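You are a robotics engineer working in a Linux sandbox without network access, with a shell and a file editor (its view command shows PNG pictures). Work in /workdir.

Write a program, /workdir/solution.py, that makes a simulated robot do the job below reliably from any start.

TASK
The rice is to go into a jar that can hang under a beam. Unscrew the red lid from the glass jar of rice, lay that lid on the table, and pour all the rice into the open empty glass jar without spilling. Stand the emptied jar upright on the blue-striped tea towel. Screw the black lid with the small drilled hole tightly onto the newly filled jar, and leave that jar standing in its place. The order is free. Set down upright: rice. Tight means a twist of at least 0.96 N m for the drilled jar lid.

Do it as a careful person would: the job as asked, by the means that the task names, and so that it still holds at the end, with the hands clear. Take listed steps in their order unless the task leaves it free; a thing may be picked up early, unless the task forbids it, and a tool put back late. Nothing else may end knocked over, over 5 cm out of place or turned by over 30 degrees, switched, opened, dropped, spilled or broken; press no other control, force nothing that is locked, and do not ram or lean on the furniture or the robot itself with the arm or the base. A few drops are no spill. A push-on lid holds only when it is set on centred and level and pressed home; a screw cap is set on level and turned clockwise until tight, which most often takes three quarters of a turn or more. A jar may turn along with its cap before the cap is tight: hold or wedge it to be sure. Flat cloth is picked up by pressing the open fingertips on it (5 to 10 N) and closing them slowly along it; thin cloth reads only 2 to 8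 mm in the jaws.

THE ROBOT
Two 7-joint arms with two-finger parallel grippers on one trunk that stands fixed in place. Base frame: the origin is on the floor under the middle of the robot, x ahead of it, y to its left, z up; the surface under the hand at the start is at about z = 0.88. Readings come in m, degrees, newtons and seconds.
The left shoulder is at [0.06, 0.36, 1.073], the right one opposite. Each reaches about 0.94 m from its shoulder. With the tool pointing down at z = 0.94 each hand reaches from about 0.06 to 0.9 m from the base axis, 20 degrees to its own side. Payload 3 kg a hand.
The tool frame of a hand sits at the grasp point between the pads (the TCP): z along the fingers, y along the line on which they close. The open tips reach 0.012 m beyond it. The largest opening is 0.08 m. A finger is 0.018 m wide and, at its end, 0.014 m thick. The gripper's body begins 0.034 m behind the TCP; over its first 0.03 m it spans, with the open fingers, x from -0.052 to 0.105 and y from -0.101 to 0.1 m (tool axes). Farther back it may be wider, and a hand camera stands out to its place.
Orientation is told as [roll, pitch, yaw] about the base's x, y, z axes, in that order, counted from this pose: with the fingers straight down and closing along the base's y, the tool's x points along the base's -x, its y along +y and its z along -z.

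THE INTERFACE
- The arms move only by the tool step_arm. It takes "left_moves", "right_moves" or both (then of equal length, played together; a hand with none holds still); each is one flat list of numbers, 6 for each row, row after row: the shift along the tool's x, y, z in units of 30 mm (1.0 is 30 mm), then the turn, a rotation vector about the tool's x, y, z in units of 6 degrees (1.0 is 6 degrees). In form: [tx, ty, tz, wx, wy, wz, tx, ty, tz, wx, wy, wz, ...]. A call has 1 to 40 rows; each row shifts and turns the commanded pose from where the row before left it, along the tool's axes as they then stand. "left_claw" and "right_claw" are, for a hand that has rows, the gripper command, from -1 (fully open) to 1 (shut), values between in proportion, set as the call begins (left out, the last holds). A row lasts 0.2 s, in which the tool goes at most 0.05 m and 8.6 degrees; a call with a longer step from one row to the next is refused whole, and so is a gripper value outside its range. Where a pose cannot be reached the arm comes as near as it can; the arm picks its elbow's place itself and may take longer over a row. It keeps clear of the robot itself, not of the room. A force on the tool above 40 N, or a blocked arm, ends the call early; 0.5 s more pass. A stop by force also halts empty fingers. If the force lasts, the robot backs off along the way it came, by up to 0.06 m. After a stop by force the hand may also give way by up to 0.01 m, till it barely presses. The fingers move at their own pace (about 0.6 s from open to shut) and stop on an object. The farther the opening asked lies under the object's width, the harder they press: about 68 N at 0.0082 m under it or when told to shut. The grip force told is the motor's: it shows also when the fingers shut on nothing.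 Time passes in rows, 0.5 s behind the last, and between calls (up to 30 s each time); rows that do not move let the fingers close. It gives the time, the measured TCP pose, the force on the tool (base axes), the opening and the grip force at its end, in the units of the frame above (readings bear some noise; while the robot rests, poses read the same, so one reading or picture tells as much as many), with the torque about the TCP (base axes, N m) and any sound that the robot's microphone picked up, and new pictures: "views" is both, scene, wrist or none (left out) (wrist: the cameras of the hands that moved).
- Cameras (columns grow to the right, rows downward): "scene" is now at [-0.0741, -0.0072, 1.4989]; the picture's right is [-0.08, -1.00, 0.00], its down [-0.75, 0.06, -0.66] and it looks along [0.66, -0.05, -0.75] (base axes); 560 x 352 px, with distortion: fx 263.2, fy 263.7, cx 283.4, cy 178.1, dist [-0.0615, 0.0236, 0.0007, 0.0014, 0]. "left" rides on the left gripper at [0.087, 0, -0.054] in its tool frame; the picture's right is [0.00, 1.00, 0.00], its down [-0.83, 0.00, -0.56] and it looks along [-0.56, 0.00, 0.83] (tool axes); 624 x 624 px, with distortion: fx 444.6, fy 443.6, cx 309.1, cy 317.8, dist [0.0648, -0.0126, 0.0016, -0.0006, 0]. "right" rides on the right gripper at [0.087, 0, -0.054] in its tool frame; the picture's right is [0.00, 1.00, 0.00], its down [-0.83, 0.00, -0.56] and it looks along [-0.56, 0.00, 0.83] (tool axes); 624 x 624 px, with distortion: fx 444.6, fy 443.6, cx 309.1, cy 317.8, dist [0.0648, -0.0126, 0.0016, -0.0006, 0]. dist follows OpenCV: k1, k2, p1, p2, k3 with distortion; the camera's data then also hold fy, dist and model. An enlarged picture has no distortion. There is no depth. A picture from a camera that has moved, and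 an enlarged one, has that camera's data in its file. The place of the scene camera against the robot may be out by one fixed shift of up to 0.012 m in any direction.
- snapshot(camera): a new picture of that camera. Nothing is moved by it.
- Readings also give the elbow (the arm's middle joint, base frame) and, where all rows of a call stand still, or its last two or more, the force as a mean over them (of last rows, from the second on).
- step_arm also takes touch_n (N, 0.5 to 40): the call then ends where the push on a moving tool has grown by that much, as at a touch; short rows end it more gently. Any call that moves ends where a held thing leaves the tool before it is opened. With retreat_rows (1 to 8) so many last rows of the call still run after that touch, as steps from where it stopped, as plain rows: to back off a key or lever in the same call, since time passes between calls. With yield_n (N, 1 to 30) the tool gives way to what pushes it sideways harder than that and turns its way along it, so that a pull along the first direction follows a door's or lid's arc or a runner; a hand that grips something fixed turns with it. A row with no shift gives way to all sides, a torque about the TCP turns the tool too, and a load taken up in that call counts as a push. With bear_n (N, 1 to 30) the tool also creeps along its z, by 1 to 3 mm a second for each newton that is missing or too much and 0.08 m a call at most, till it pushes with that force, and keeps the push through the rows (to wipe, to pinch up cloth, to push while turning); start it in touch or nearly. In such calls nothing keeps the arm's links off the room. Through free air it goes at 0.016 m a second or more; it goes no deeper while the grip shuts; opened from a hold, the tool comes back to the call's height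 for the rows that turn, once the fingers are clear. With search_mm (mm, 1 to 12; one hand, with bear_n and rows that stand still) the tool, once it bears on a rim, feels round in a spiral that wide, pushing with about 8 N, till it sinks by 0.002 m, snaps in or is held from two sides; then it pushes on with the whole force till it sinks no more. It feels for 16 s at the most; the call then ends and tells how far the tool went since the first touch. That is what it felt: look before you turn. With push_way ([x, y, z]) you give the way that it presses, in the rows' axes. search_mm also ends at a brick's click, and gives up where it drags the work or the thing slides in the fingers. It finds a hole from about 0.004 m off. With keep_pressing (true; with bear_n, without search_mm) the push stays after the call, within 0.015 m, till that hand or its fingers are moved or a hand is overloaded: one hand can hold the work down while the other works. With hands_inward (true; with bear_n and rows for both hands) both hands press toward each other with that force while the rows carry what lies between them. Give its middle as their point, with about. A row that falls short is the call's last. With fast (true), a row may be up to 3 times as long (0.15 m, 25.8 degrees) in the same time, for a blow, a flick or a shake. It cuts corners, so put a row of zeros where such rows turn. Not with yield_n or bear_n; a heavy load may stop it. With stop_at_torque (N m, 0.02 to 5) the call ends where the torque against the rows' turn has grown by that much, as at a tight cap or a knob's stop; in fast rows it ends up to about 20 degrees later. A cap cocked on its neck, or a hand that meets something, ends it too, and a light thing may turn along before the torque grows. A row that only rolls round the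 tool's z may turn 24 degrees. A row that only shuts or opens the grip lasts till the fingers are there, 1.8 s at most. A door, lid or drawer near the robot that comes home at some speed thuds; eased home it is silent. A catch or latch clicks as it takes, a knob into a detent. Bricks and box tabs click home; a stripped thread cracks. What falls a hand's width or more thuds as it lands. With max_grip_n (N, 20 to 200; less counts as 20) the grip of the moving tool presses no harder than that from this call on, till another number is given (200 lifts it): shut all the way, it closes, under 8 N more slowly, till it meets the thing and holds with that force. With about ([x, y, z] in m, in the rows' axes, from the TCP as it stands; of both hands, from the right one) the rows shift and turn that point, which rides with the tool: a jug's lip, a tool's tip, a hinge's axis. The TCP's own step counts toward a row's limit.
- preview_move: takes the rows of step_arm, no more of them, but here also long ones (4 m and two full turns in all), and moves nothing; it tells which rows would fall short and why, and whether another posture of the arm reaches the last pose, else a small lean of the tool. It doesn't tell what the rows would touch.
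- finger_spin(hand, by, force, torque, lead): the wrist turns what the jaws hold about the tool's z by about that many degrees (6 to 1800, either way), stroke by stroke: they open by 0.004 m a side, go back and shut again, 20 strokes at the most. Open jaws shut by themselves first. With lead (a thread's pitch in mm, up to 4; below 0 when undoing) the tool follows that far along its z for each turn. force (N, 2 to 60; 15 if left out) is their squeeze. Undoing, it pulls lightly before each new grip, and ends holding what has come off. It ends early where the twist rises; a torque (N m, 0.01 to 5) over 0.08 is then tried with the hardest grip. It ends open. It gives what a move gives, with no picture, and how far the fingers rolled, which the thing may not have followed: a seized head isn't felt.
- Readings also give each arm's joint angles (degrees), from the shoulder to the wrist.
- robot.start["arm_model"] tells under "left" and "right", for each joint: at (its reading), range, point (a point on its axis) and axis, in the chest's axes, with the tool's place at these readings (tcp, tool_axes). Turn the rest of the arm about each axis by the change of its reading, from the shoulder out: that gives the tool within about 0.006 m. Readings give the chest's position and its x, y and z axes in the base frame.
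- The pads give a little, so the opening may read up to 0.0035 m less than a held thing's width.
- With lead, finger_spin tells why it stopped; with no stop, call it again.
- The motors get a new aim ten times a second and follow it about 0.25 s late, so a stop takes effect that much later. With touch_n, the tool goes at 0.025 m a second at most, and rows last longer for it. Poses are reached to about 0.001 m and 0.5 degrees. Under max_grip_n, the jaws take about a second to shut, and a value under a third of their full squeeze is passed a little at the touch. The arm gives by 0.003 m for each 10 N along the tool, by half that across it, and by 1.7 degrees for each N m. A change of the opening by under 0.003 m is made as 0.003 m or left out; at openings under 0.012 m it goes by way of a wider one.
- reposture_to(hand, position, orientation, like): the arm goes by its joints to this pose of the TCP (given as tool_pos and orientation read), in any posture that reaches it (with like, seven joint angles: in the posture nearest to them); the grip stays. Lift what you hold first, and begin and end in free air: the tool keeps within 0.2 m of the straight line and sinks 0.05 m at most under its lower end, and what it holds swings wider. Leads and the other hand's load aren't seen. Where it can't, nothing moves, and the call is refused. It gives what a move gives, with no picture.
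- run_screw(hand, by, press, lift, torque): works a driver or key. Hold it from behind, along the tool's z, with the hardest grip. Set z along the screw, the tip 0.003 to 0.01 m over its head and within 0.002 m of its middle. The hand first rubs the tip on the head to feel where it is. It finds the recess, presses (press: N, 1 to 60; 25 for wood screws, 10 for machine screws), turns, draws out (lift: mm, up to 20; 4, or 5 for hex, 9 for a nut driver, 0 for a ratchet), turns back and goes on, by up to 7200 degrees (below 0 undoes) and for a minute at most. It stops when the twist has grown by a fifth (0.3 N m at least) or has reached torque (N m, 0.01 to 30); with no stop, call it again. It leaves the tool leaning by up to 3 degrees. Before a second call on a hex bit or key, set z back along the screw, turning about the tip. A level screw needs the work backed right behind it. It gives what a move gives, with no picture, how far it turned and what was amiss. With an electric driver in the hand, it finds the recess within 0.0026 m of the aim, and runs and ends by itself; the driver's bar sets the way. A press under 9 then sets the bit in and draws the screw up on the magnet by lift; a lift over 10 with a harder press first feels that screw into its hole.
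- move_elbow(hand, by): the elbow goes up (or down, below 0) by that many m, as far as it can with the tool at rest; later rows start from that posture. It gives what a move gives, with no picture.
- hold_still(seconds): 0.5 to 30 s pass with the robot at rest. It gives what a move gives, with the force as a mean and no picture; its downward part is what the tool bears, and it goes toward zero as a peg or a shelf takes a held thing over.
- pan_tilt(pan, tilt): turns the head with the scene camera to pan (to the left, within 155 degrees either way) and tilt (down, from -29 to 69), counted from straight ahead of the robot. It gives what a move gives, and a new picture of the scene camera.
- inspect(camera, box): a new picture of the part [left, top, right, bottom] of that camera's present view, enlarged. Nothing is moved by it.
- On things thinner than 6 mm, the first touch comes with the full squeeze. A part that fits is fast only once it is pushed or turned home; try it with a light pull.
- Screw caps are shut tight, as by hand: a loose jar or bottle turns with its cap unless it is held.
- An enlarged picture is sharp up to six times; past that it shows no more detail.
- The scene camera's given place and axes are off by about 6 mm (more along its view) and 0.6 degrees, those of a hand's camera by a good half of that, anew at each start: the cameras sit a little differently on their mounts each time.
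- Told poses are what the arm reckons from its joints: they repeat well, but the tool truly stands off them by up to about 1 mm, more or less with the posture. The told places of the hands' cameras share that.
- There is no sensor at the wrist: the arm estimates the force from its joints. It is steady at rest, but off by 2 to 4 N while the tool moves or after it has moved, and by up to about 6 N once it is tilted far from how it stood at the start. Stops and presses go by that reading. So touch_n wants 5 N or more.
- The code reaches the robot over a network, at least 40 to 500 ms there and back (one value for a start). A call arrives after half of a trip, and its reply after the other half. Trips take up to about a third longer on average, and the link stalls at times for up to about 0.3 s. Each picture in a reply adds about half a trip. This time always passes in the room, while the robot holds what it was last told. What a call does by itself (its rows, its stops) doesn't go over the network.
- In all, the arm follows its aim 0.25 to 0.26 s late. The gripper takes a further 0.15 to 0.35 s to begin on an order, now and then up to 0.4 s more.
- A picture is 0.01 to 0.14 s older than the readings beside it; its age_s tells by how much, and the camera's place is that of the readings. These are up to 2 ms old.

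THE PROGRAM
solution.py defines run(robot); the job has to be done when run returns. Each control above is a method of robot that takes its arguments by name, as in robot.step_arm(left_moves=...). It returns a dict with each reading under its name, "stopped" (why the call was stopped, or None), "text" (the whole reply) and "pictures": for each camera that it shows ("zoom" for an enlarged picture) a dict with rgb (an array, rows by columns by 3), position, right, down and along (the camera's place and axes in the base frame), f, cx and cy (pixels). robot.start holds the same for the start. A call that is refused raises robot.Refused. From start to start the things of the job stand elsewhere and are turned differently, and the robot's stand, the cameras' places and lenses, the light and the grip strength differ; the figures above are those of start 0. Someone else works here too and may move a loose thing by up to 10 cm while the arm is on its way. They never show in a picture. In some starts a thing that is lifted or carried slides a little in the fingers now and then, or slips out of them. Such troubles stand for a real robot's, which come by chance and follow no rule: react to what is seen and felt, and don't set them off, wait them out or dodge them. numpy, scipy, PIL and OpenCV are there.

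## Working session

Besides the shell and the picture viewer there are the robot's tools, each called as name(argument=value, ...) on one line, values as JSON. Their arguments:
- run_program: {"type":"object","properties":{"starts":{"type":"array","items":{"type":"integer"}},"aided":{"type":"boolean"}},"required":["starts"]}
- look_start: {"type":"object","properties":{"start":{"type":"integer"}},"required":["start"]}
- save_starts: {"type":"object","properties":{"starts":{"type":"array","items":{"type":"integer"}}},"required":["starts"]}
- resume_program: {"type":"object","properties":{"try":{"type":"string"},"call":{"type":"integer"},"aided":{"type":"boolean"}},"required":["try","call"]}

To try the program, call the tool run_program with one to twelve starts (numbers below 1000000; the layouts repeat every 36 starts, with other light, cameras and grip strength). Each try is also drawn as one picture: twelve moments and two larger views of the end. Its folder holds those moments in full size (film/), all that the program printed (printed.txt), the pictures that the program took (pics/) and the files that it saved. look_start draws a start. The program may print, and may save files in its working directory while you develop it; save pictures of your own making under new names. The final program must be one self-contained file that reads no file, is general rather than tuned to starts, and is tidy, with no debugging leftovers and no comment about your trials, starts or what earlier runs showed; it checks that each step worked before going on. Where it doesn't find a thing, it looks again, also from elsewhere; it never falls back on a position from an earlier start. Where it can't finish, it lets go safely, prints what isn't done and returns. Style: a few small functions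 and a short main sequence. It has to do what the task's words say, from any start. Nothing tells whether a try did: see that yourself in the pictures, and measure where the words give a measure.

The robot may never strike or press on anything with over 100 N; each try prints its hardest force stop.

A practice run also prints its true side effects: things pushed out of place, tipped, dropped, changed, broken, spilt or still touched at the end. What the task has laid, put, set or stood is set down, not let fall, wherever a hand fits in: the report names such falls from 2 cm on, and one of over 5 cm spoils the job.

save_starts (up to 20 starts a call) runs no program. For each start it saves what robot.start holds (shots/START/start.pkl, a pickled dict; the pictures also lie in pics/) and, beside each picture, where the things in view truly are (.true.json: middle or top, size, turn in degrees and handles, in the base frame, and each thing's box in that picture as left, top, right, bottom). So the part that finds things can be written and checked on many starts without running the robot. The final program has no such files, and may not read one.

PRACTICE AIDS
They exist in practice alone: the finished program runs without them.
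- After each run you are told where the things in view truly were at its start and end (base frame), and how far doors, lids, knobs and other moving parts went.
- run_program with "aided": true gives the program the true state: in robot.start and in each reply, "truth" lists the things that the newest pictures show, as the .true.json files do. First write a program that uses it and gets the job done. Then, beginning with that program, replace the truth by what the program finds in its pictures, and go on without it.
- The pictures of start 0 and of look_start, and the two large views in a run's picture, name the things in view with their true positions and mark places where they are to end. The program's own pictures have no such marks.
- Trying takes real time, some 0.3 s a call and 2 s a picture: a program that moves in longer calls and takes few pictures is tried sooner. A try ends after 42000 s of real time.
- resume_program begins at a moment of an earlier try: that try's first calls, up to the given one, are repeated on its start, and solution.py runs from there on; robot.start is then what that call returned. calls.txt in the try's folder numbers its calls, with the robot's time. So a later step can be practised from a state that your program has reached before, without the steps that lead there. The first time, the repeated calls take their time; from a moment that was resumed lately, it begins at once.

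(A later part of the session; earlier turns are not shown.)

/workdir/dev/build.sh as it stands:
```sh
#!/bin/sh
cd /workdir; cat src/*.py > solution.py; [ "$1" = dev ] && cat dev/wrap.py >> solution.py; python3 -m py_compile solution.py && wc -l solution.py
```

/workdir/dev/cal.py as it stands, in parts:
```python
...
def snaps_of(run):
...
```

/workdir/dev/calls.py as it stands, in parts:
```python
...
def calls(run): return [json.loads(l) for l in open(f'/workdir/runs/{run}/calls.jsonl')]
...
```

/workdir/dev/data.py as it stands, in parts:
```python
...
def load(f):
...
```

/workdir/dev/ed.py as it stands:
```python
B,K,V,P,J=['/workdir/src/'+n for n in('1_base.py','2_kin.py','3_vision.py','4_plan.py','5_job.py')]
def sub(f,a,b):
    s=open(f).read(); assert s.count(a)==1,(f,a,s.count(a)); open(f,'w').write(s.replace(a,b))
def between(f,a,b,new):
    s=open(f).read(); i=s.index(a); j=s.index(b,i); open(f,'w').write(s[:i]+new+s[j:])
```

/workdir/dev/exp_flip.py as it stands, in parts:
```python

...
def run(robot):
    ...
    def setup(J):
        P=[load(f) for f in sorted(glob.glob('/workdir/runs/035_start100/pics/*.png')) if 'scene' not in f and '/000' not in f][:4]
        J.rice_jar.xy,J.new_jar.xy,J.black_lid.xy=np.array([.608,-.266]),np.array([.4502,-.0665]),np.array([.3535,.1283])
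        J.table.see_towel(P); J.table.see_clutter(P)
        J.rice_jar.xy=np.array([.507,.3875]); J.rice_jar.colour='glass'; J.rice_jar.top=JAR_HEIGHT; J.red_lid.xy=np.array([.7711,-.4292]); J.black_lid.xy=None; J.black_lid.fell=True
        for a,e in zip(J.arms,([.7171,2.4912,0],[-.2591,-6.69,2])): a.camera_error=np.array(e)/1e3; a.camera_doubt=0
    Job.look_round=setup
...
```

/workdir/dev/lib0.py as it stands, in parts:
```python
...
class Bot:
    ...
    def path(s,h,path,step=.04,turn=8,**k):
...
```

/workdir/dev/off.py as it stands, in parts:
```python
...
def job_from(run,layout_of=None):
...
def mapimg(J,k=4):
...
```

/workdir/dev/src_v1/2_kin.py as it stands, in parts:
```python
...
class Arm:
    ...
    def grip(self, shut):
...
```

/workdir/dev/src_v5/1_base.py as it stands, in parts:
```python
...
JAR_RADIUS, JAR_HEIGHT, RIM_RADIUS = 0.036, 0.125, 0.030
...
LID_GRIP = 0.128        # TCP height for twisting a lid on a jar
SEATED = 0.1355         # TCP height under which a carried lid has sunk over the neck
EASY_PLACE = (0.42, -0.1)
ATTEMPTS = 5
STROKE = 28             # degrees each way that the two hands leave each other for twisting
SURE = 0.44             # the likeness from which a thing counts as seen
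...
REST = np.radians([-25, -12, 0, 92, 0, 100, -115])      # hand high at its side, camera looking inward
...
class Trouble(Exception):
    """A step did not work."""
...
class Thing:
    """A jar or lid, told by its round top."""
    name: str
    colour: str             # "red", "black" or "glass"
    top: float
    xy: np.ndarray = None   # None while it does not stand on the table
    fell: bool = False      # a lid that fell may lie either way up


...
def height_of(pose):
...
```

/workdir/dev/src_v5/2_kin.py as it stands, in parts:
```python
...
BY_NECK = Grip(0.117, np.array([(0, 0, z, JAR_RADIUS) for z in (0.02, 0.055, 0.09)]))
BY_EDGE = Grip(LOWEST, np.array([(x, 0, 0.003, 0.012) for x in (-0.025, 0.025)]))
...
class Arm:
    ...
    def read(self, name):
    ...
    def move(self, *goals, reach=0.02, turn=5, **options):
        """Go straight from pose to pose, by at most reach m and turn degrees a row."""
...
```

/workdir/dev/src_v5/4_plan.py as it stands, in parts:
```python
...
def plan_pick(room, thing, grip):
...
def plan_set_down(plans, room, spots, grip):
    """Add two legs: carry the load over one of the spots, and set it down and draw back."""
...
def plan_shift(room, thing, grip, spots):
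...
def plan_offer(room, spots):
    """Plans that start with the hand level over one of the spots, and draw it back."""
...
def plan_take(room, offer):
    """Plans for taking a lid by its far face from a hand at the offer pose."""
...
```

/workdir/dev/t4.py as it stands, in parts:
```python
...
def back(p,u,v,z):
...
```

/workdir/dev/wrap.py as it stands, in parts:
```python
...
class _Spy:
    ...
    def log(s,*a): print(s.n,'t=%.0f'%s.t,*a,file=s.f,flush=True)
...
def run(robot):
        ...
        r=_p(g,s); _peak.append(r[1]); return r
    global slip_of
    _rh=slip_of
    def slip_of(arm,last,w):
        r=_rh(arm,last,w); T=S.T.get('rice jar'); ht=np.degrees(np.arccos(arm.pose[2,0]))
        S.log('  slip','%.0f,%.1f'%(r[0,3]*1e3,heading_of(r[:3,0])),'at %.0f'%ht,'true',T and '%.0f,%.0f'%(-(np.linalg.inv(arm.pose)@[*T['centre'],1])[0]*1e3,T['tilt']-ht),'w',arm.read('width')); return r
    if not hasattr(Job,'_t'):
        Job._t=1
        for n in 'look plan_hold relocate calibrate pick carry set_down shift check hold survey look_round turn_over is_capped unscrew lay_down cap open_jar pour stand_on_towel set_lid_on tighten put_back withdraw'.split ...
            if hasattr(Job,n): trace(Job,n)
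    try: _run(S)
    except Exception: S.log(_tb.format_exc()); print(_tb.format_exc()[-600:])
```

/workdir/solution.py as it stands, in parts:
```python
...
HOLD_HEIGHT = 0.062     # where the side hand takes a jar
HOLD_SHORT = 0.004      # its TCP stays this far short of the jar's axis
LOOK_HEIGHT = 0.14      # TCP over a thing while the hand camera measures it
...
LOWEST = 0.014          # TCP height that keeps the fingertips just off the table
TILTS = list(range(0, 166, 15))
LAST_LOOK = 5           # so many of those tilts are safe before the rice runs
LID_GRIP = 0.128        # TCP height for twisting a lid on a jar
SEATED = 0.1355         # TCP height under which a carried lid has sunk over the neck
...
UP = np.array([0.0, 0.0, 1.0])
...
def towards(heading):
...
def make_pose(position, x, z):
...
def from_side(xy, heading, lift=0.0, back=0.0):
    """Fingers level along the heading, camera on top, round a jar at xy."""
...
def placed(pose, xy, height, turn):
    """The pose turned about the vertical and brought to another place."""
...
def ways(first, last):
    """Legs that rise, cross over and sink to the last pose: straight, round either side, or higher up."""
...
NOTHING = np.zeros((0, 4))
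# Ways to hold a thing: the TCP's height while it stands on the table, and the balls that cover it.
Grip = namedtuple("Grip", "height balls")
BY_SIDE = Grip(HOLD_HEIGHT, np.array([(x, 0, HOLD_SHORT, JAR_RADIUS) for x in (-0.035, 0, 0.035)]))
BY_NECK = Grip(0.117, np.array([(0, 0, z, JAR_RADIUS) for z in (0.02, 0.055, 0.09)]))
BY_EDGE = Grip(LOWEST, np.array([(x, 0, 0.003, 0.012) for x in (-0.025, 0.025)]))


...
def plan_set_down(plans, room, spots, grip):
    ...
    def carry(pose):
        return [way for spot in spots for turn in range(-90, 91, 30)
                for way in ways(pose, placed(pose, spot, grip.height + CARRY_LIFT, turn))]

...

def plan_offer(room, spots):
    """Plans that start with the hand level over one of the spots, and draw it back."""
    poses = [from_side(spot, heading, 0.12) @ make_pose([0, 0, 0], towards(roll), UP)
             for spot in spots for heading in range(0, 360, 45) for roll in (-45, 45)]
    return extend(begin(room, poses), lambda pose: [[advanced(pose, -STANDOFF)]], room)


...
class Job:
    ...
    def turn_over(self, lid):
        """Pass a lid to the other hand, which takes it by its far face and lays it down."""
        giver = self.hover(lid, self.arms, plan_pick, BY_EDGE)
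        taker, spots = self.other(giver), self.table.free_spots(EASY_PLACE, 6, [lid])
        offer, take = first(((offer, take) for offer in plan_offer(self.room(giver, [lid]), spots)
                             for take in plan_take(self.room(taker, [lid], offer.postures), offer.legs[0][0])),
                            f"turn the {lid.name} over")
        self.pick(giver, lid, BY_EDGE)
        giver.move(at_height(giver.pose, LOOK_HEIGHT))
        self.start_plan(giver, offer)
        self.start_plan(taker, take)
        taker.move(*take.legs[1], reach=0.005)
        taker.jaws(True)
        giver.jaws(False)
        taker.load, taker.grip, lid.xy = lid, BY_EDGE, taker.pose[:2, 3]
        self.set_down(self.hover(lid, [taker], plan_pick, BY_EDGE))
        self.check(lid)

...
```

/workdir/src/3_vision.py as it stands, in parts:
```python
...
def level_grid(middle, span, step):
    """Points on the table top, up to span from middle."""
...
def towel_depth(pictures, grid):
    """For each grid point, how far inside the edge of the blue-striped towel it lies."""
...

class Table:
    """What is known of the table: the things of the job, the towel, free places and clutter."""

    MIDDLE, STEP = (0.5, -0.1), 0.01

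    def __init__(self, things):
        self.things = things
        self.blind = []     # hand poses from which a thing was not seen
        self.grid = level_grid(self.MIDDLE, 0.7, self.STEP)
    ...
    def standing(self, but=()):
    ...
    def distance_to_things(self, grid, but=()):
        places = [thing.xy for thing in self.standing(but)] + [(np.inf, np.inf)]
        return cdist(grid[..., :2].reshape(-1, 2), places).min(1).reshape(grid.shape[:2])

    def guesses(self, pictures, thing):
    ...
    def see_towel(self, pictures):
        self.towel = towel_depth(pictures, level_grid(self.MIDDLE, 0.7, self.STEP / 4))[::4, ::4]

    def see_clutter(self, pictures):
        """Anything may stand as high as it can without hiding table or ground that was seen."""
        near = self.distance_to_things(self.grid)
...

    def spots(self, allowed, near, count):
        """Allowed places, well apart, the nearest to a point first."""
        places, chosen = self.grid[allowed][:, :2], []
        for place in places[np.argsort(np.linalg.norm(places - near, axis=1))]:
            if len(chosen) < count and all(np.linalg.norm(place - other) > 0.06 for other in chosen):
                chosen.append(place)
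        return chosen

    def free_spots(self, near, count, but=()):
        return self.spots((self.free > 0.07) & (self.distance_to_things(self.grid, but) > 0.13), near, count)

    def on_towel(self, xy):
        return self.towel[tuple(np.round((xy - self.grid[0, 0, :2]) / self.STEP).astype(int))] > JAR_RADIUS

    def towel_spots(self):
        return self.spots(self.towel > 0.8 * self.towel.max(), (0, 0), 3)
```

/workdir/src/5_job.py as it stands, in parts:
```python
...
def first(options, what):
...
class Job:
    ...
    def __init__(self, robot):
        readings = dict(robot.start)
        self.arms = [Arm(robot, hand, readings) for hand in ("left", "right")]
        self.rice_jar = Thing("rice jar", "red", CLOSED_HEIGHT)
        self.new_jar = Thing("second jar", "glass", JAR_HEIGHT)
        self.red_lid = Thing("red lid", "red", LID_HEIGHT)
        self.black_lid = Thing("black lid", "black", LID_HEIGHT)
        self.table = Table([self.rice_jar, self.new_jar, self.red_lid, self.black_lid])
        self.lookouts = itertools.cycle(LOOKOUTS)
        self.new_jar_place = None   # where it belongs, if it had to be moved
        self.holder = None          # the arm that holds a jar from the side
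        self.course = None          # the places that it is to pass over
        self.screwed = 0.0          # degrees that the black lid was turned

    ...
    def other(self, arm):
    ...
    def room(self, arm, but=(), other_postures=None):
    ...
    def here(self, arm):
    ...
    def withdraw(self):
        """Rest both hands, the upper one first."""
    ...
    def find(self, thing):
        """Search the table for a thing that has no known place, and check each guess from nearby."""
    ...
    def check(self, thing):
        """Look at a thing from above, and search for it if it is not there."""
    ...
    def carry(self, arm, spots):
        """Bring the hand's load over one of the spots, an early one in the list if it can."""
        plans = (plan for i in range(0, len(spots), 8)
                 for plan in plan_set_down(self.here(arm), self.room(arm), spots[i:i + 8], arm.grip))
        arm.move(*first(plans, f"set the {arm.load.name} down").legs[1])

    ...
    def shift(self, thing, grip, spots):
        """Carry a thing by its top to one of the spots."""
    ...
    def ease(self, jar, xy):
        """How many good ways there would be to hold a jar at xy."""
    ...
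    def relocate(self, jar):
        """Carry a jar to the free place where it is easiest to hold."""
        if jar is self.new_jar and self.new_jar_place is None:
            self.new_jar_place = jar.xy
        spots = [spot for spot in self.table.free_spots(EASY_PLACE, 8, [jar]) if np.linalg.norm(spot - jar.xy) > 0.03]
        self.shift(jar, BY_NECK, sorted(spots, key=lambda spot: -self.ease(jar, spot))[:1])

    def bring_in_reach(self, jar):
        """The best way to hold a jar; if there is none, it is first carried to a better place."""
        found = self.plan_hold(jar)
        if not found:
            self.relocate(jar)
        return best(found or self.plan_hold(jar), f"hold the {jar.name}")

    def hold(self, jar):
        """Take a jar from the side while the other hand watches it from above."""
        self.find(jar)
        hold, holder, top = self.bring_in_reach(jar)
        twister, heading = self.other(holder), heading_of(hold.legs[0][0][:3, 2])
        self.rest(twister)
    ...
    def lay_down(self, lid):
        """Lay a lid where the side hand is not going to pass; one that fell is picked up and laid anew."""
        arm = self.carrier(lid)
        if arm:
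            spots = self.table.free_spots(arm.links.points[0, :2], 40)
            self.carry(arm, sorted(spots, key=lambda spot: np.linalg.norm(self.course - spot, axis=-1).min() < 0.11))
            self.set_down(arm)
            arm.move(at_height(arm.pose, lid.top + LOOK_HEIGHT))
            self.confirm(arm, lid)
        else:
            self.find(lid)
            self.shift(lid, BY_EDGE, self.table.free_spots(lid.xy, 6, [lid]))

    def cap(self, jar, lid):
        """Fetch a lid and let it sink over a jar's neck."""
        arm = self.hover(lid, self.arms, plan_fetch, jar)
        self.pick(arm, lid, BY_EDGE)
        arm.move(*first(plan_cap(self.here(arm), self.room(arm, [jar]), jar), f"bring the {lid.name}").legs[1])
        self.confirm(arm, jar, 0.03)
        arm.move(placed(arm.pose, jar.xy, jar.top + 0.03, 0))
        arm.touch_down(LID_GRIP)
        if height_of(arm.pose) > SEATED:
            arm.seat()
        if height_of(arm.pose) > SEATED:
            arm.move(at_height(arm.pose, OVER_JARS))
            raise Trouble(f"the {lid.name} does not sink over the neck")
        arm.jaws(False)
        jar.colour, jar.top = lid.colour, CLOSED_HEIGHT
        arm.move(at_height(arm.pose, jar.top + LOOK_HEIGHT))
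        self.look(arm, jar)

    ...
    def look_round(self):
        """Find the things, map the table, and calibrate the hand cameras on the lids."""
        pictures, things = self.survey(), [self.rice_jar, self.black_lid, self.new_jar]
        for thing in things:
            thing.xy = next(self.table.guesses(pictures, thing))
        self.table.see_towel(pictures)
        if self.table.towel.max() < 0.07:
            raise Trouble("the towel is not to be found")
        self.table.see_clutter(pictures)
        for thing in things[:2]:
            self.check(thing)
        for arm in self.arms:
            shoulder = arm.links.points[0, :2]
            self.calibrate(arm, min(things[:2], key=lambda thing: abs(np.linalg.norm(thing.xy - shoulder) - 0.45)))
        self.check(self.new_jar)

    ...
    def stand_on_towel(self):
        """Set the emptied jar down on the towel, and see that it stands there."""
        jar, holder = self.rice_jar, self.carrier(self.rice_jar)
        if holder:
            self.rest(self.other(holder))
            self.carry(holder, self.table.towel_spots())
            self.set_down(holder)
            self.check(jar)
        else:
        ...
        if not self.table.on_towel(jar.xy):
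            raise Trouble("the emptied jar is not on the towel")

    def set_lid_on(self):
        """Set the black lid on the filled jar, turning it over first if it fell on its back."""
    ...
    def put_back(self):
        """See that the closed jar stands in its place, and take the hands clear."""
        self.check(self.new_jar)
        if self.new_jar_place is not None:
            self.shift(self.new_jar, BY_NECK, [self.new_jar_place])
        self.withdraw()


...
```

```bash
cd /workdir; cp -r src dev/src_v6; python3 - <<'E'
exec(open('/workdir/dev/ed.py').read())
sub(B,'''    fell: bool = False      # a lid that fell may lie either way up
''','''    home: np.ndarray = None     # where a jar has to end, once that may differ from where it stands
    fell: bool = False      # a lid that fell may lie either way up

    @property
    def astray(self):
        return self.home is not None and np.linalg.norm(self.xy - self.home) > 0.015
''')
sub(B,'''    colour: str             # "red", "black" or "glass"
    top: float
    xy: np.ndarray = None   # None while''','''    colour: str                 # "red", "black" or "glass"
    top: float
    xy: np.ndarray = None       # None while''')
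sub(B,"    fell: bool = False      # a lid","    fell: bool = False          # a lid")
sub(B,'''SEATED = 0.1355         # TCP height under which a carried lid has sunk over the neck
''','''SEATED = 0.1355         # TCP height under which a carried lid has sunk over the neck
LID_SLIDE = 0.007       # how far a carried lid can slide down in the jaws and still be held
ELBOW_ROOM = 0.13       # between things on the table
''')
sub(V,'''class Table:''','''def distance_to(grid, places):
    return cdist(grid[..., :2].reshape(-1, 2), [*places, (np.inf, np.inf)]).min(1).reshape(grid.shape[:2])


class Table:''')
sub(V,'''        places = [thing.xy for thing in self.standing(but)] + [(np.inf, np.inf)]
        return cdist(grid[..., :2].reshape(-1, 2), places).min(1).reshape(grid.shape[:2])
''','''        return distance_to(grid, [thing.xy for thing in self.standing(but)])
''')
sub(V,'''self.STEP / 4))[::4, ::4]
''','''self.STEP / 4))[::4, ::4]
        if self.towel.max() < 0.07:
            raise Trouble("the towel is not to be seen")
''')
s=open(V).read(); i=s.index('    def spots(self')
s=s[:i]+'''    def free_spots(self, near, count, but=()):
        """Places clear of the things and their homes, well apart, the nearest to a point first."""
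        homes = [thing.home for thing in self.things if thing.home is not None]
        apart = np.minimum(self.distance_to_things(self.grid, but), distance_to(self.grid, homes))
        places, chosen = self.grid[(self.free > 0.07) & (apart > ELBOW_ROOM)][:, :2], []
        for place in places[np.argsort(np.linalg.norm(places - near, axis=1))]:
            if len(chosen) < count and all(np.linalg.norm(place - other) > 0.06 for other in chosen):
                chosen.append(place)
        return chosen

    def on_towel(self, xy):
        return self.towel[tuple(np.round((xy - self.grid[0, 0, :2]) / self.STEP).astype(int))] > JAR_RADIUS

    def towel_spots(self):
        """Places well inside the towel, from its middle towards the robot."""
        inner = self.grid[self.towel >= 0.8 * self.towel.max()][:, :2]
        return np.linspace(inner.mean(0), min(inner, key=np.linalg.norm), 3)


'''
open(V,'w').write(s)
sub(J,'''        self.new_jar_place = None   # where it belongs, if it had to be moved
''','')
sub(J,'''        plans = (plan for i in range(0, len(spots), 8)
                 for plan in plan_set_down(self.here(arm), self.room(arm), spots[i:i + 8], arm.grip))
''','''        plans = (plan for some in np.array_split(spots, 5)
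                 for plan in plan_set_down(self.here(arm), self.room(arm), some, arm.grip))
''')
sub(J,'''        if jar is self.new_jar and self.new_jar_place is None:
            self.new_jar_place = jar.xy
        spots = [spot for spot in self.table.free_spots(EASY_PLACE, 8, [jar]) if np.linalg.norm(spot - jar.xy) > 0.03]
        self.shift(jar, BY_NECK, sorted(spots, key=lambda spot: -self.ease(jar, spot))[:1])
''','''        spots = [spot for spot in self.table.free_spots(EASY_PLACE, 8, [jar]) if np.linalg.norm(spot - jar.xy) > 0.03]
        if jar is self.new_jar and jar.home is None:
            jar.home = jar.xy
        self.shift(jar, BY_NECK, sorted(spots, key=lambda spot: -self.ease(jar, spot))[:1])

    def can_take(self, lid):
        return any(plan_pick(self.room(arm, [lid], [REST]), lid, BY_EDGE) for arm in self.arms)

    def make_room(self, lid):
        """Find a lid, and carry away a jar that leaves the hands no room to take it."""
        self.find(lid)
        for jar in self.table.standing([self.red_lid, self.black_lid]):
            if np.linalg.norm(jar.xy - lid.xy) < ELBOW_ROOM and not self.can_take(lid):
                self.relocate(jar)
''')
sub(J,'''            self.find(lid)
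            self.shift(lid, BY_EDGE, self.table.free_spots(lid.xy, 6, [lid]))
''','''            self.make_room(lid)
            if self.can_take(lid):
                self.shift(lid, BY_EDGE, self.table.free_spots(lid.xy, 6, [lid]))
''')
sub(J,'''        if height_of(arm.pose) > SEATED:
            arm.move(at_height''','''        if height_of(arm.pose) > SEATED + LID_SLIDE:
            arm.move(at_height''')
sub(J,'''        if self.table.towel.max() < 0.07:
            raise Trouble("the towel is not to be found")
''','')
sub(J,'''            raise Trouble("the emptied jar is not on the towel")
''','''            raise Trouble("the emptied jar is not on the towel")
        jar.home = jar.xy
''')
sub(J,'''            self.find(lid)
            if lid.fell and''','''            self.make_room(lid)
            if lid.fell and''')
sub(J,'''        """See that the closed jar stands in its place, and take the hands clear."""
        self.check(self.new_jar)
        if self.new_jar_place is not None:
            self.shift(self.new_jar, BY_NECK, [self.new_jar_place])
        self.withdraw()
''','''        """See that both jars stand where they belong, and take the hands clear."""
        self.check(self.new_jar)
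        for jar in (self.new_jar, self.rice_jar):
            self.find(jar)
            if jar.astray:
                self.shift(jar, BY_NECK, [jar.home])
            if jar.astray:
                raise Trouble(f"the {jar.name} is not in its place")
        self.withdraw()
''')
E
sed -i 's/look plan_hold relocate/look plan_hold make_room relocate/' dev/wrap.py
dev/build.sh dev
python3 - <<'E'
exec(open('/workdir/dev/cal.py').read().split("def calibrations")[0])
out=[]
for run in sorted(glob.glob('runs/0[34][3-9]*/calls.jsonl')):
    run=run[:-12]; m=re.search(r'^(\d+) t=\d+ set_lid_on',open(run+'/log.txt').read(),re.M)
    if not m or int(m[1])<50: continue
    S=[s for s in snaps_of(run) if s['n']<=int(m[1])][-2:]
    out.append(round(float(towel_depth([load(s['file']) for s in S],level_grid((.5,-.1),.7,.0025)).max()),3))
print(sorted(out))
E
```

```text
1325 solution.py
[0.087, 0.088, 0.088, 0.088, 0.088, 0.09, 0.09, 0.09, 0.09, 0.09, 0.09, 0.09, 0.09, 0.09, 0.092, 0.092, 0.093, 0.096, 0.097, 0.098, 0.098, 0.098, 0.099, 0.1, 0.1, 0.103, 0.104, 0.104, 0.105, 0.105, 0.108, 0.108, 0.108, 0.108, 0.109, 0.11, 0.11, 0.11, 0.11, 0.11, 0.11, 0.11, 0.11, 0.11, 0.113, 0.113, 0.113]
```

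```bash
cd /workdir; grep "camera_error\|look .* red lid\|look .* rice jar" runs/044_start136/log.txt | cut -c1-120 | tail -6;  grep "camera_error" runs/044_start136/log.txt; sed -n 216,222p runs/044_start136/calls.txt
```

```text
75 t=125   camera_error [-5.6315 -0.9468  4.    ]
88 t=152   look left rice jar [ 0.6068 -0.2687] shift 7.2 match 0.74 err [-1.2 -2.7] tool [-0.   2.3]
95 t=166   look right rice jar [ 0.6078 -0.2657] shift 3.2 match 0.73 err [-0.2  0.3] tool [-0.2 -0.3]
98 t=171   look right rice jar [ 0.6073 -0.2652] shift 0.7 match 0.78 err [-0.7  0.8] tool [-0.5 -0.9]
123 t=226   look right red lid [ 0.7493 -0.4106] shift 0.7 match 0.72 err [-0.7  0.4] tool [-0.6 -0.6]
181 t=367   look left rice jar [0.5101 0.3738] shift 1.1 match 0.68 err [ 0.1 -1.2] tool [-1.1 -0.6]
55 t=91   camera_error [1.4777 0.0964 2.    ]
75 t=125   camera_error [-5.6315 -0.9468  4.    ]
216 457.8 s step_arm
217 462.4 s step_arm
218 464.7 s step_arm
219 466.6 s reposture_to
220 469.1 s reposture_to
221 470.8 s reposture_to
222 472.5 s reposture_to
```

```bash
cd /workdir; sed -e 's/035_start100/044_start136/; s/\[.507,.3875\]); /[.5101,.3738]); J.rice_jar.home=J.rice_jar.xy; /; s/\[.7711,-.4292\]/[.7493,-.4106]/; s/\[.7171,2.4912,0\],\[-.2591,-6.69,2\]/[1.4777,.0964,2],[-5.6315,-.9468,4]/' dev/exp_flip.py > dev/exp_room.py; dev/build.sh dev; cat dev/exp_room.py >> solution.py
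```

```text
1325 solution.py
```

resume_program(try="044_start136", call=221, aided=true)

```text
start 136: the program ran to its end; ended at 773 s after 144 calls; force stops 0; side effects: jar a was pushed out of place; picture: runs/045_start136/film.png
truly, at the start (base frame, m): rice jar middle [0.608, -0.266, 0.942], turned 58.0 degrees; jam jar middle [0.45, -0.067, 0.942], turned 101.0 degrees; tea towel middle [0.546, 0.404, 0.881], its own corners [[0.325, 0.366, 0.882], [0.495, 0.192, 0.881], [0.757, 0.441, 0.882], [0.587, 0.615, 0.882]], 100% lying open; jar lid middle [0.608, -0.266, 1.001], turned 58.0 degrees; drilled jar lid middle [0.354, 0.127, 0.885], turned -45.0 degrees
truly, at the end (base frame, m): rice jar middle [0.51, 0.375, 0.943], turned 149.0 degrees; jam jar middle [0.57, -0.121, 0.942], turned 113.0 degrees; tea towel middle [0.546, 0.404, 0.881], its own corners [[0.325, 0.366, 0.882], [0.495, 0.192, 0.881], [0.757, 0.441, 0.882], [0.587, 0.615, 0.882]], 100% lying open
truly, parts that move: drill driver chuck turns from 0 (shut) to 360 (open) degrees: 0 at the start, 0 to 0 on the way, 0 at the end; gear slider slides from 0 (shut) to 10 (open) mm: 0 at the start, 0 to 0 on the way, 0 at the end; drill driver direction switch slides from -4 (shut) to 4 (open) mm: 4 at the start, 4 to 4 on the way, 4 at the end; drill driver trigger slides from 0 (shut) to 9 (open) mm: -0 at the start, -0 to -0 on the way, -0 at the end; drill driver battery release turns from 0 (shut) to 10 (open) degrees: -0 at the start, -0 to -0 on the way, -0 at the end
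While setting the black lid on: the second jar slipped out of the hand.
While setting the black lid on: there is no clear way to turn the black lid over.
While setting the black lid on: there is no clear way to turn the black lid over.
While setting the black lid on: there is no clear way to turn the black lid over.
While setting the black lid on: there is no clear way to turn the black lid over.
Not done: setting the black lid on; tightening the black lid; leaving the filled jar in its place
```

```bash
cd /workdir; cut -c1-200 runs/045_start136/log.txt | grep -v plan_hold | head -60; for r in runs/0[234]*/log.txt; do if grep -q "relocate second" $r; then echo $r; python3 - $r <<'E'
import sys,json,os
f=sys.argv[1].replace('log.txt','calls.jsonl')
if os.path.exists(f):
    Y=[t['yaw'] for l in open(f) for t in json.loads(l).get('truth',[]) if t['name']=='jam jar']; print(Y[0],Y[-1])
E
fi; done
```

```text
0 t=471 look_round
0 t=471 open_jar
0 t=471 pour
0 t=471 stand_on_towel
0 t=471 set_lid_on
0 t=471 is_capped second jar black lid
4 t=478 make_room black lid
4 t=478 survey
4 t=478 withdraw
31 t=519   look left black lid [0.4475 0.013 ] shift 0.5 match 0.83 err [-0.5 -1. ] tool [-1.  -0.5]
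31 t=519 relocate second jar
31 t=519 shift second jar  
39 t=561 pick right second jar 
40 t=561   look right second jar [ 0.4497 -0.0625] shift 4.0 match 0.65 err [-0.3  1.5] tool [-1.4 -0.5]
42 t=566    right {'touch_n': 8} [0.4495, -0.0623, 0.9967] F [0.1, -0.4, 2.2] Tz 0.22 -0.32 w 0.0798 g 0.1 
43 t=569 carry right 
44 t=571    right {} [0.4595, -0.0682, 1.0373] F [-1.6, 0.7, 0.5] Tz 0.03 -0.28 w 0.0137 g 0.1 ght hand): the held thing left the tool; the commanded pose is now the measured one
44 t=571   !! carry the second jar slipped out of the hand 
44 t=571   !! shift the second jar slipped out of the hand 
44 t=571   !! relocate the second jar slipped out of the hand 
44 t=571   !! make_room the second jar slipped out of the hand 
44 t=571   !! set_lid_on the second jar slipped out of the hand 
44 t=571 withdraw
49 t=580 set_lid_on
49 t=580 is_capped second jar black lid
49 t=580 survey
49 t=580 withdraw
73 t=615   look left second jar [ 0.4512 -0.0655] shift 2.5 match 0.61 err [ 0.2 -0.5] tool [-0.3  0.5]
73 t=615 make_room black lid
73 t=615 relocate second jar
73 t=615 shift second jar  
78 t=649 pick right second jar 
79 t=649   look right second jar [ 0.4507 -0.0655] shift 0.5 match 0.70 err [-0.3 -0.5] tool [0.3 0.5]
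81 t=655    right {'touch_n': 8} [0.4512, -0.065, 0.9966] F [0.0, 0.0, 0.9] Tz 0.07 -0.29 w 0.0802 g 0.1 
82 t=657 carry right 
83 t=660    moved jam jar [0.57, -0.121, 0.983] tilt 0  in right [ 0 -1 54]
83 t=660 set_down right
84 t=665    right {'touch_n': 6} [0.5697, -0.1209, 0.9968] F [-0.8, -1.2, -1.4] Tz 0.19 -0.28 w 0.0646 g 68.2 ight hand): the force on the tool changed by as much as was asked; the commanded pose now 
86 t=670 check second jar
90 t=674   look right second jar [ 0.5692 -0.1209] shift 0.5 match 0.65 err [-0.8  0.1] tool [0.3 0.7]
96 t=685 turn_over black lid
99 t=691   !! turn_over there is no clear way to turn the black lid over 
99 t=691   !! set_lid_on there is no clear way to turn the black lid over 
99 t=691 withdraw
105 t=703 set_lid_on
105 t=703 is_capped second jar black lid
105 t=703 make_room black lid
109 t=709 turn_over black lid
112 t=714   !! turn_over there is no clear way to turn the black lid over 
112 t=714   !! set_lid_on there is no clear way to turn the black lid over 
112 t=714 withdraw
118 t=726 set_lid_on
118 t=726 is_capped second jar black lid
118 t=726 make_room black lid
122 t=732 turn_over black lid
125 t=737   !! turn_over there is no clear way to turn the black lid over 
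125 t=737   !! set_lid_on there is no clear way to turn the black lid over 
125 t=737 withdraw
131 t=750 set_lid_on
131 t=750 is_capped second jar black lid
runs/044_start126/log.txt
-151.0 -179.0
runs/045_start136/log.txt
114.0 113.0
```

```bash
cd /workdir; cat > dev/flipplan.py <<'E'
exec(open('/workdir/dev/off.py').read())
J=job_from('044_start136')
J.rice_jar.xy=np.array([.51,.374]); J.rice_jar.home=J.rice_jar.xy; J.new_jar.xy=np.array([.569,-.121]); J.new_jar.home=np.array([.45,-.066]); J.red_lid.xy=np.array([.749,-.41]); J.black_lid.xy=np.array([.4475,.013]); lid=J.black_lid
spots=J.table.free_spots(EASY_PLACE,12,[lid]); print(np.array(spots).tolist())
for giver in J.arms:
  taker=J.other(giver)
  for spot in spots:
    t=time.time(); offers=plan_offer(J.room(giver,[lid]),[spot]); n=sum(bool(plan_take(J.room(taker,[lid],o.postures),o.legs[0][0])) for o in offers)
    print(giver.hand,spot,len(offers),n,'%.1fs'%(time.time()-t))
cv2.imwrite('dev/v.png',mapimg(J,5))
E
python3 dev/flipplan.py
```

```text
[[0.33999999999999997, 0.009999999999999995], [0.39, 0.04999999999999999], [0.45, 0.07], [0.51, 0.04999999999999999], [0.56, 0.009999999999999995], [0.32999999999999996, 0.07], [0.4, 0.10999999999999999], [0.5, 0.10999999999999999], [0.59, -0.25], [0.5700000000000001, 0.07], [0.27, 0.07999999999999999], [0.33999999999999997, 0.13]]
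left [0.34 0.01] 56 12 1.0s
left [0.39 0.05] 60 14 1.0s
left [0.45 0.07] 60 4 0.9s
left [0.51 0.05] 56 5 0.9s
left [0.56 0.01] 21 0 0.4s
left [0.33 0.07] 60 19 1.0s
left [0.4  0.11] 60 9 1.0s
left [0.5  0.11] 60 0 0.9s
left [ 0.59 -0.25] 16 0 0.3s
left [0.57 0.07] 16 0 0.3s
left [0.27 0.08] 53 17 0.9s
left [0.34 0.13] 60 7 1.0s
right [0.34 0.01] 54 19 1.0s
right [0.39 0.05] 33 18 0.7s
right [0.45 0.07] 35 17 0.7s
right [0.51 0.05] 33 7 0.6s
right [0.56 0.01] 30 0 0.5s
right [0.33 0.07] 56 10 1.0s
right [0.4  0.11] 41 14 0.8s
right [0.5  0.11] 38 0 0.6s
right [ 0.59 -0.25] 60 0 0.9s
right [0.57 0.07] 13 0 0.3s
right [0.27 0.08] 37 10 0.7s
right [0.34 0.13] 52 23 1.0s
```

```bash
cd /workdir; python3 - <<'E'
exec(open('/workdir/dev/ed.py').read())
sub(P,'''def plan_offer(room, spots):
    """Plans that start with the hand level over one of the spots, and draw it back."""
    poses = [from_side(spot, heading, 0.12) @ make_pose([0, 0, 0], towards(roll), UP)
             for spot in spots for heading in range(0, 360, 45) for roll in (-45, 45)]
''','''def plan_offer(room, xy):
    """Plans that start with the hand level over xy, and draw it back."""
    poses = [from_side(xy, heading, 0.12) @ make_pose([0, 0, 0], towards(roll), UP)
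             for heading in range(0, 360, 45) for roll in (-45, 45)]
''')
sub(J,'''self.table.free_spots(EASY_PLACE, 6, [lid])
        offer, take = first(((offer, take) for offer in plan_offer(self.room(giver, [lid]), spots)
''','''self.table.free_spots(EASY_PLACE, 16, [lid])
        offer, take = first(((offer, take) for spot in spots for offer in plan_offer(self.room(giver, [lid]), spot)
''')
sub(K,'''# Ways to hold a thing: the TCP's height while it stands on the table, and the balls that cover it.
Grip = namedtuple("Grip", "height balls")
BY_SIDE = Grip(HOLD_HEIGHT, np.array([(x, 0, HOLD_SHORT, JAR_RADIUS) for x in (-0.035, 0, 0.035)]))
BY_NECK = Grip(0.117, np.array([(0, 0, z, JAR_RADIUS) for z in (0.02, 0.055, 0.09)]))
BY_EDGE = Grip(LOWEST, np.array([(x, 0, 0.003, 0.012) for x in (-0.025, 0.025)]))
''','''# Ways to hold a thing: the TCP's height while it stands on the table, the balls that cover it,
# and the turns that it may be given on its way.
Grip = namedtuple("Grip", "height balls turns")
BY_SIDE = Grip(HOLD_HEIGHT, np.array([(x, 0, HOLD_SHORT, JAR_RADIUS) for x in (-0.035, 0, 0.035)]), TURNS)
BY_NECK = Grip(0.117, np.array([(0, 0, z, JAR_RADIUS) for z in (0.02, 0.055, 0.09)]), [0])
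BY_EDGE = Grip(LOWEST, np.array([(x, 0, 0.003, 0.012) for x in (-0.025, 0.025)]), TURNS)
''')
sub(B,'''LAST_LOOK = 5 ''','''TURNS = range(-90, 91, 30)
LAST_LOOK = 5 ''')
s=open(B).read(); s=s.replace("TILTS = list(range(0, 166, 15))\nTURNS = range(-90, 91, 30)\n","TURNS = range(-90, 91, 30)\nTILTS = list(range(0, 166, 15))\n"); open(B,'w').write(s)
sub(P,"for spot in spots for turn in range(-90, 91, 30)","for spot in spots for turn in grip.turns")
s=open(P).read(); s=s.replace("range(-90, 91, 30)","TURNS").replace('''        return [way for turn in TURNS
                for way in ways(pose, placed(pose, jar.xy, jar.top + LOOK_HEIGHT, turn))]''','''        return [way for turn in TURNS for way in ways(pose, placed(pose, jar.xy, jar.top + LOOK_HEIGHT, turn))]'''); open(P,'w').write(s)
E
dev/build.sh dev; cat dev/exp_room.py >> solution.py; awk 'length>120' src/*.py
```

```text
1326 solution.py
```

resume_program(try="044_start136", call=221, aided=true)

```text
start 136: the program ran to its end; ended at 941 s after 219 calls; force stops 0; side effects: none; picture: runs/046_start136/film.png
truly, at the start (base frame, m): rice jar middle [0.608, -0.266, 0.942], turned 58.0 degrees; jam jar middle [0.45, -0.067, 0.942], turned 101.0 degrees; tea towel middle [0.546, 0.404, 0.881], its own corners [[0.325, 0.366, 0.882], [0.495, 0.192, 0.881], [0.757, 0.441, 0.882], [0.587, 0.615, 0.882]], 100% lying open; jar lid middle [0.608, -0.266, 1.001], turned 58.0 degrees; drilled jar lid middle [0.354, 0.127, 0.885], turned -45.0 degrees
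truly, at the end (base frame, m): rice jar middle [0.51, 0.375, 0.943], turned 149.0 degrees; jam jar middle [0.451, -0.068, 0.942], turned 106.0 degrees; tea towel middle [0.546, 0.404, 0.881], its own corners [[0.325, 0.366, 0.882], [0.495, 0.192, 0.881], [0.757, 0.441, 0.882], [0.587, 0.615, 0.882]], 100% lying open
truly, parts that move: drill driver chuck turns from 0 (shut) to 360 (open) degrees: 0 at the start, 0 to 0 on the way, 0 at the end; drill driver battery release turns from 0 (shut) to 10 (open) degrees: -0 at the start, -0 to -0 on the way, -0 at the end
While setting the black lid on: the second jar slipped out of the hand.
Done.
```

```bash
cd /workdir; cat > dev/noturn.py <<'E'
exec(open('/workdir/dev/off.py').read())
rng=np.random.default_rng(0)
for run in ('044_start126','043_start120','043_start121','044_start124'):
    J=job_from(run); jar=J.new_jar; res=[]
    cand=J.table.grid[(J.table.free>.04)&(J.table.distance_to_things(J.table.grid,[jar])>.11)][:,:2]; cand=cand[(cand[:,0]<.85)&(cand[:,1]>-.5)]
    spots=J.table.free_spots(EASY_PLACE,8,[jar])
    for xy in cand[rng.choice(len(cand),10)]:
        spot=spots[rng.integers(len(spots))]; r=[]
        for g in (BY_NECK,BY_NECK._replace(turns=TURNS)):
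            n=[]
            for a,b in((xy,spot),(spot,xy)):
                jar.xy=a; n.append(min([p.cost for arm in J.arms for p in plan_shift(J.room(arm,[jar],[REST]),jar,g,[b])] or [999]))
            r.append(np.round(n).astype(int).tolist())
        res.append(r)
    print(run,res)
E
python3 dev/noturn.py; dev/build.sh dev
```

```text
044_start126 [[[999, 999], [999, 999]], [[999, 999], [999, 999]], [[14, 14], [14, 14]], [[6, 6], [6, 6]], [[999, 13], [999, 13]], [[8, 8], [8, 8]], [[8, 8], [7, 7]], [[7, 7], [7, 7]], [[6, 6], [6, 6]], [[999, 999], [999, 999]]]
043_start120 [[[8, 8], [8, 8]], [[12, 11], [12, 11]], [[8, 8], [7, 8]], [[8, 8], [8, 8]], [[7, 7], [7, 7]], [[9, 9], [9, 9]], [[10, 10], [10, 10]], [[8, 8], [8, 8]], [[12, 12], [12, 12]], [[11, 11], [11, 11]]]
043_start121 [[[6, 6], [6, 6]], [[6, 6], [6, 6]], [[6, 6], [6, 6]], [[7, 7], [7, 7]], [[9, 9], [9, 9]], [[11, 11], [11, 11]], [[9, 9], [9, 9]], [[8, 8], [8, 8]], [[9, 9], [9, 9]], [[8, 8], [8, 8]]]
044_start124 [[[12, 12], [12, 12]], [[10, 10], [10, 10]], [[8, 8], [8, 8]], [[12, 12], [12, 12]], [[13, 14], [13, 14]], [[11, 11], [11, 11]], [[7, 6], [7, 6]], [[999, 999], [999, 999]], [[8, 8], [8, 8]], [[8, 8], [8, 8]]]
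1326 solution.py
```

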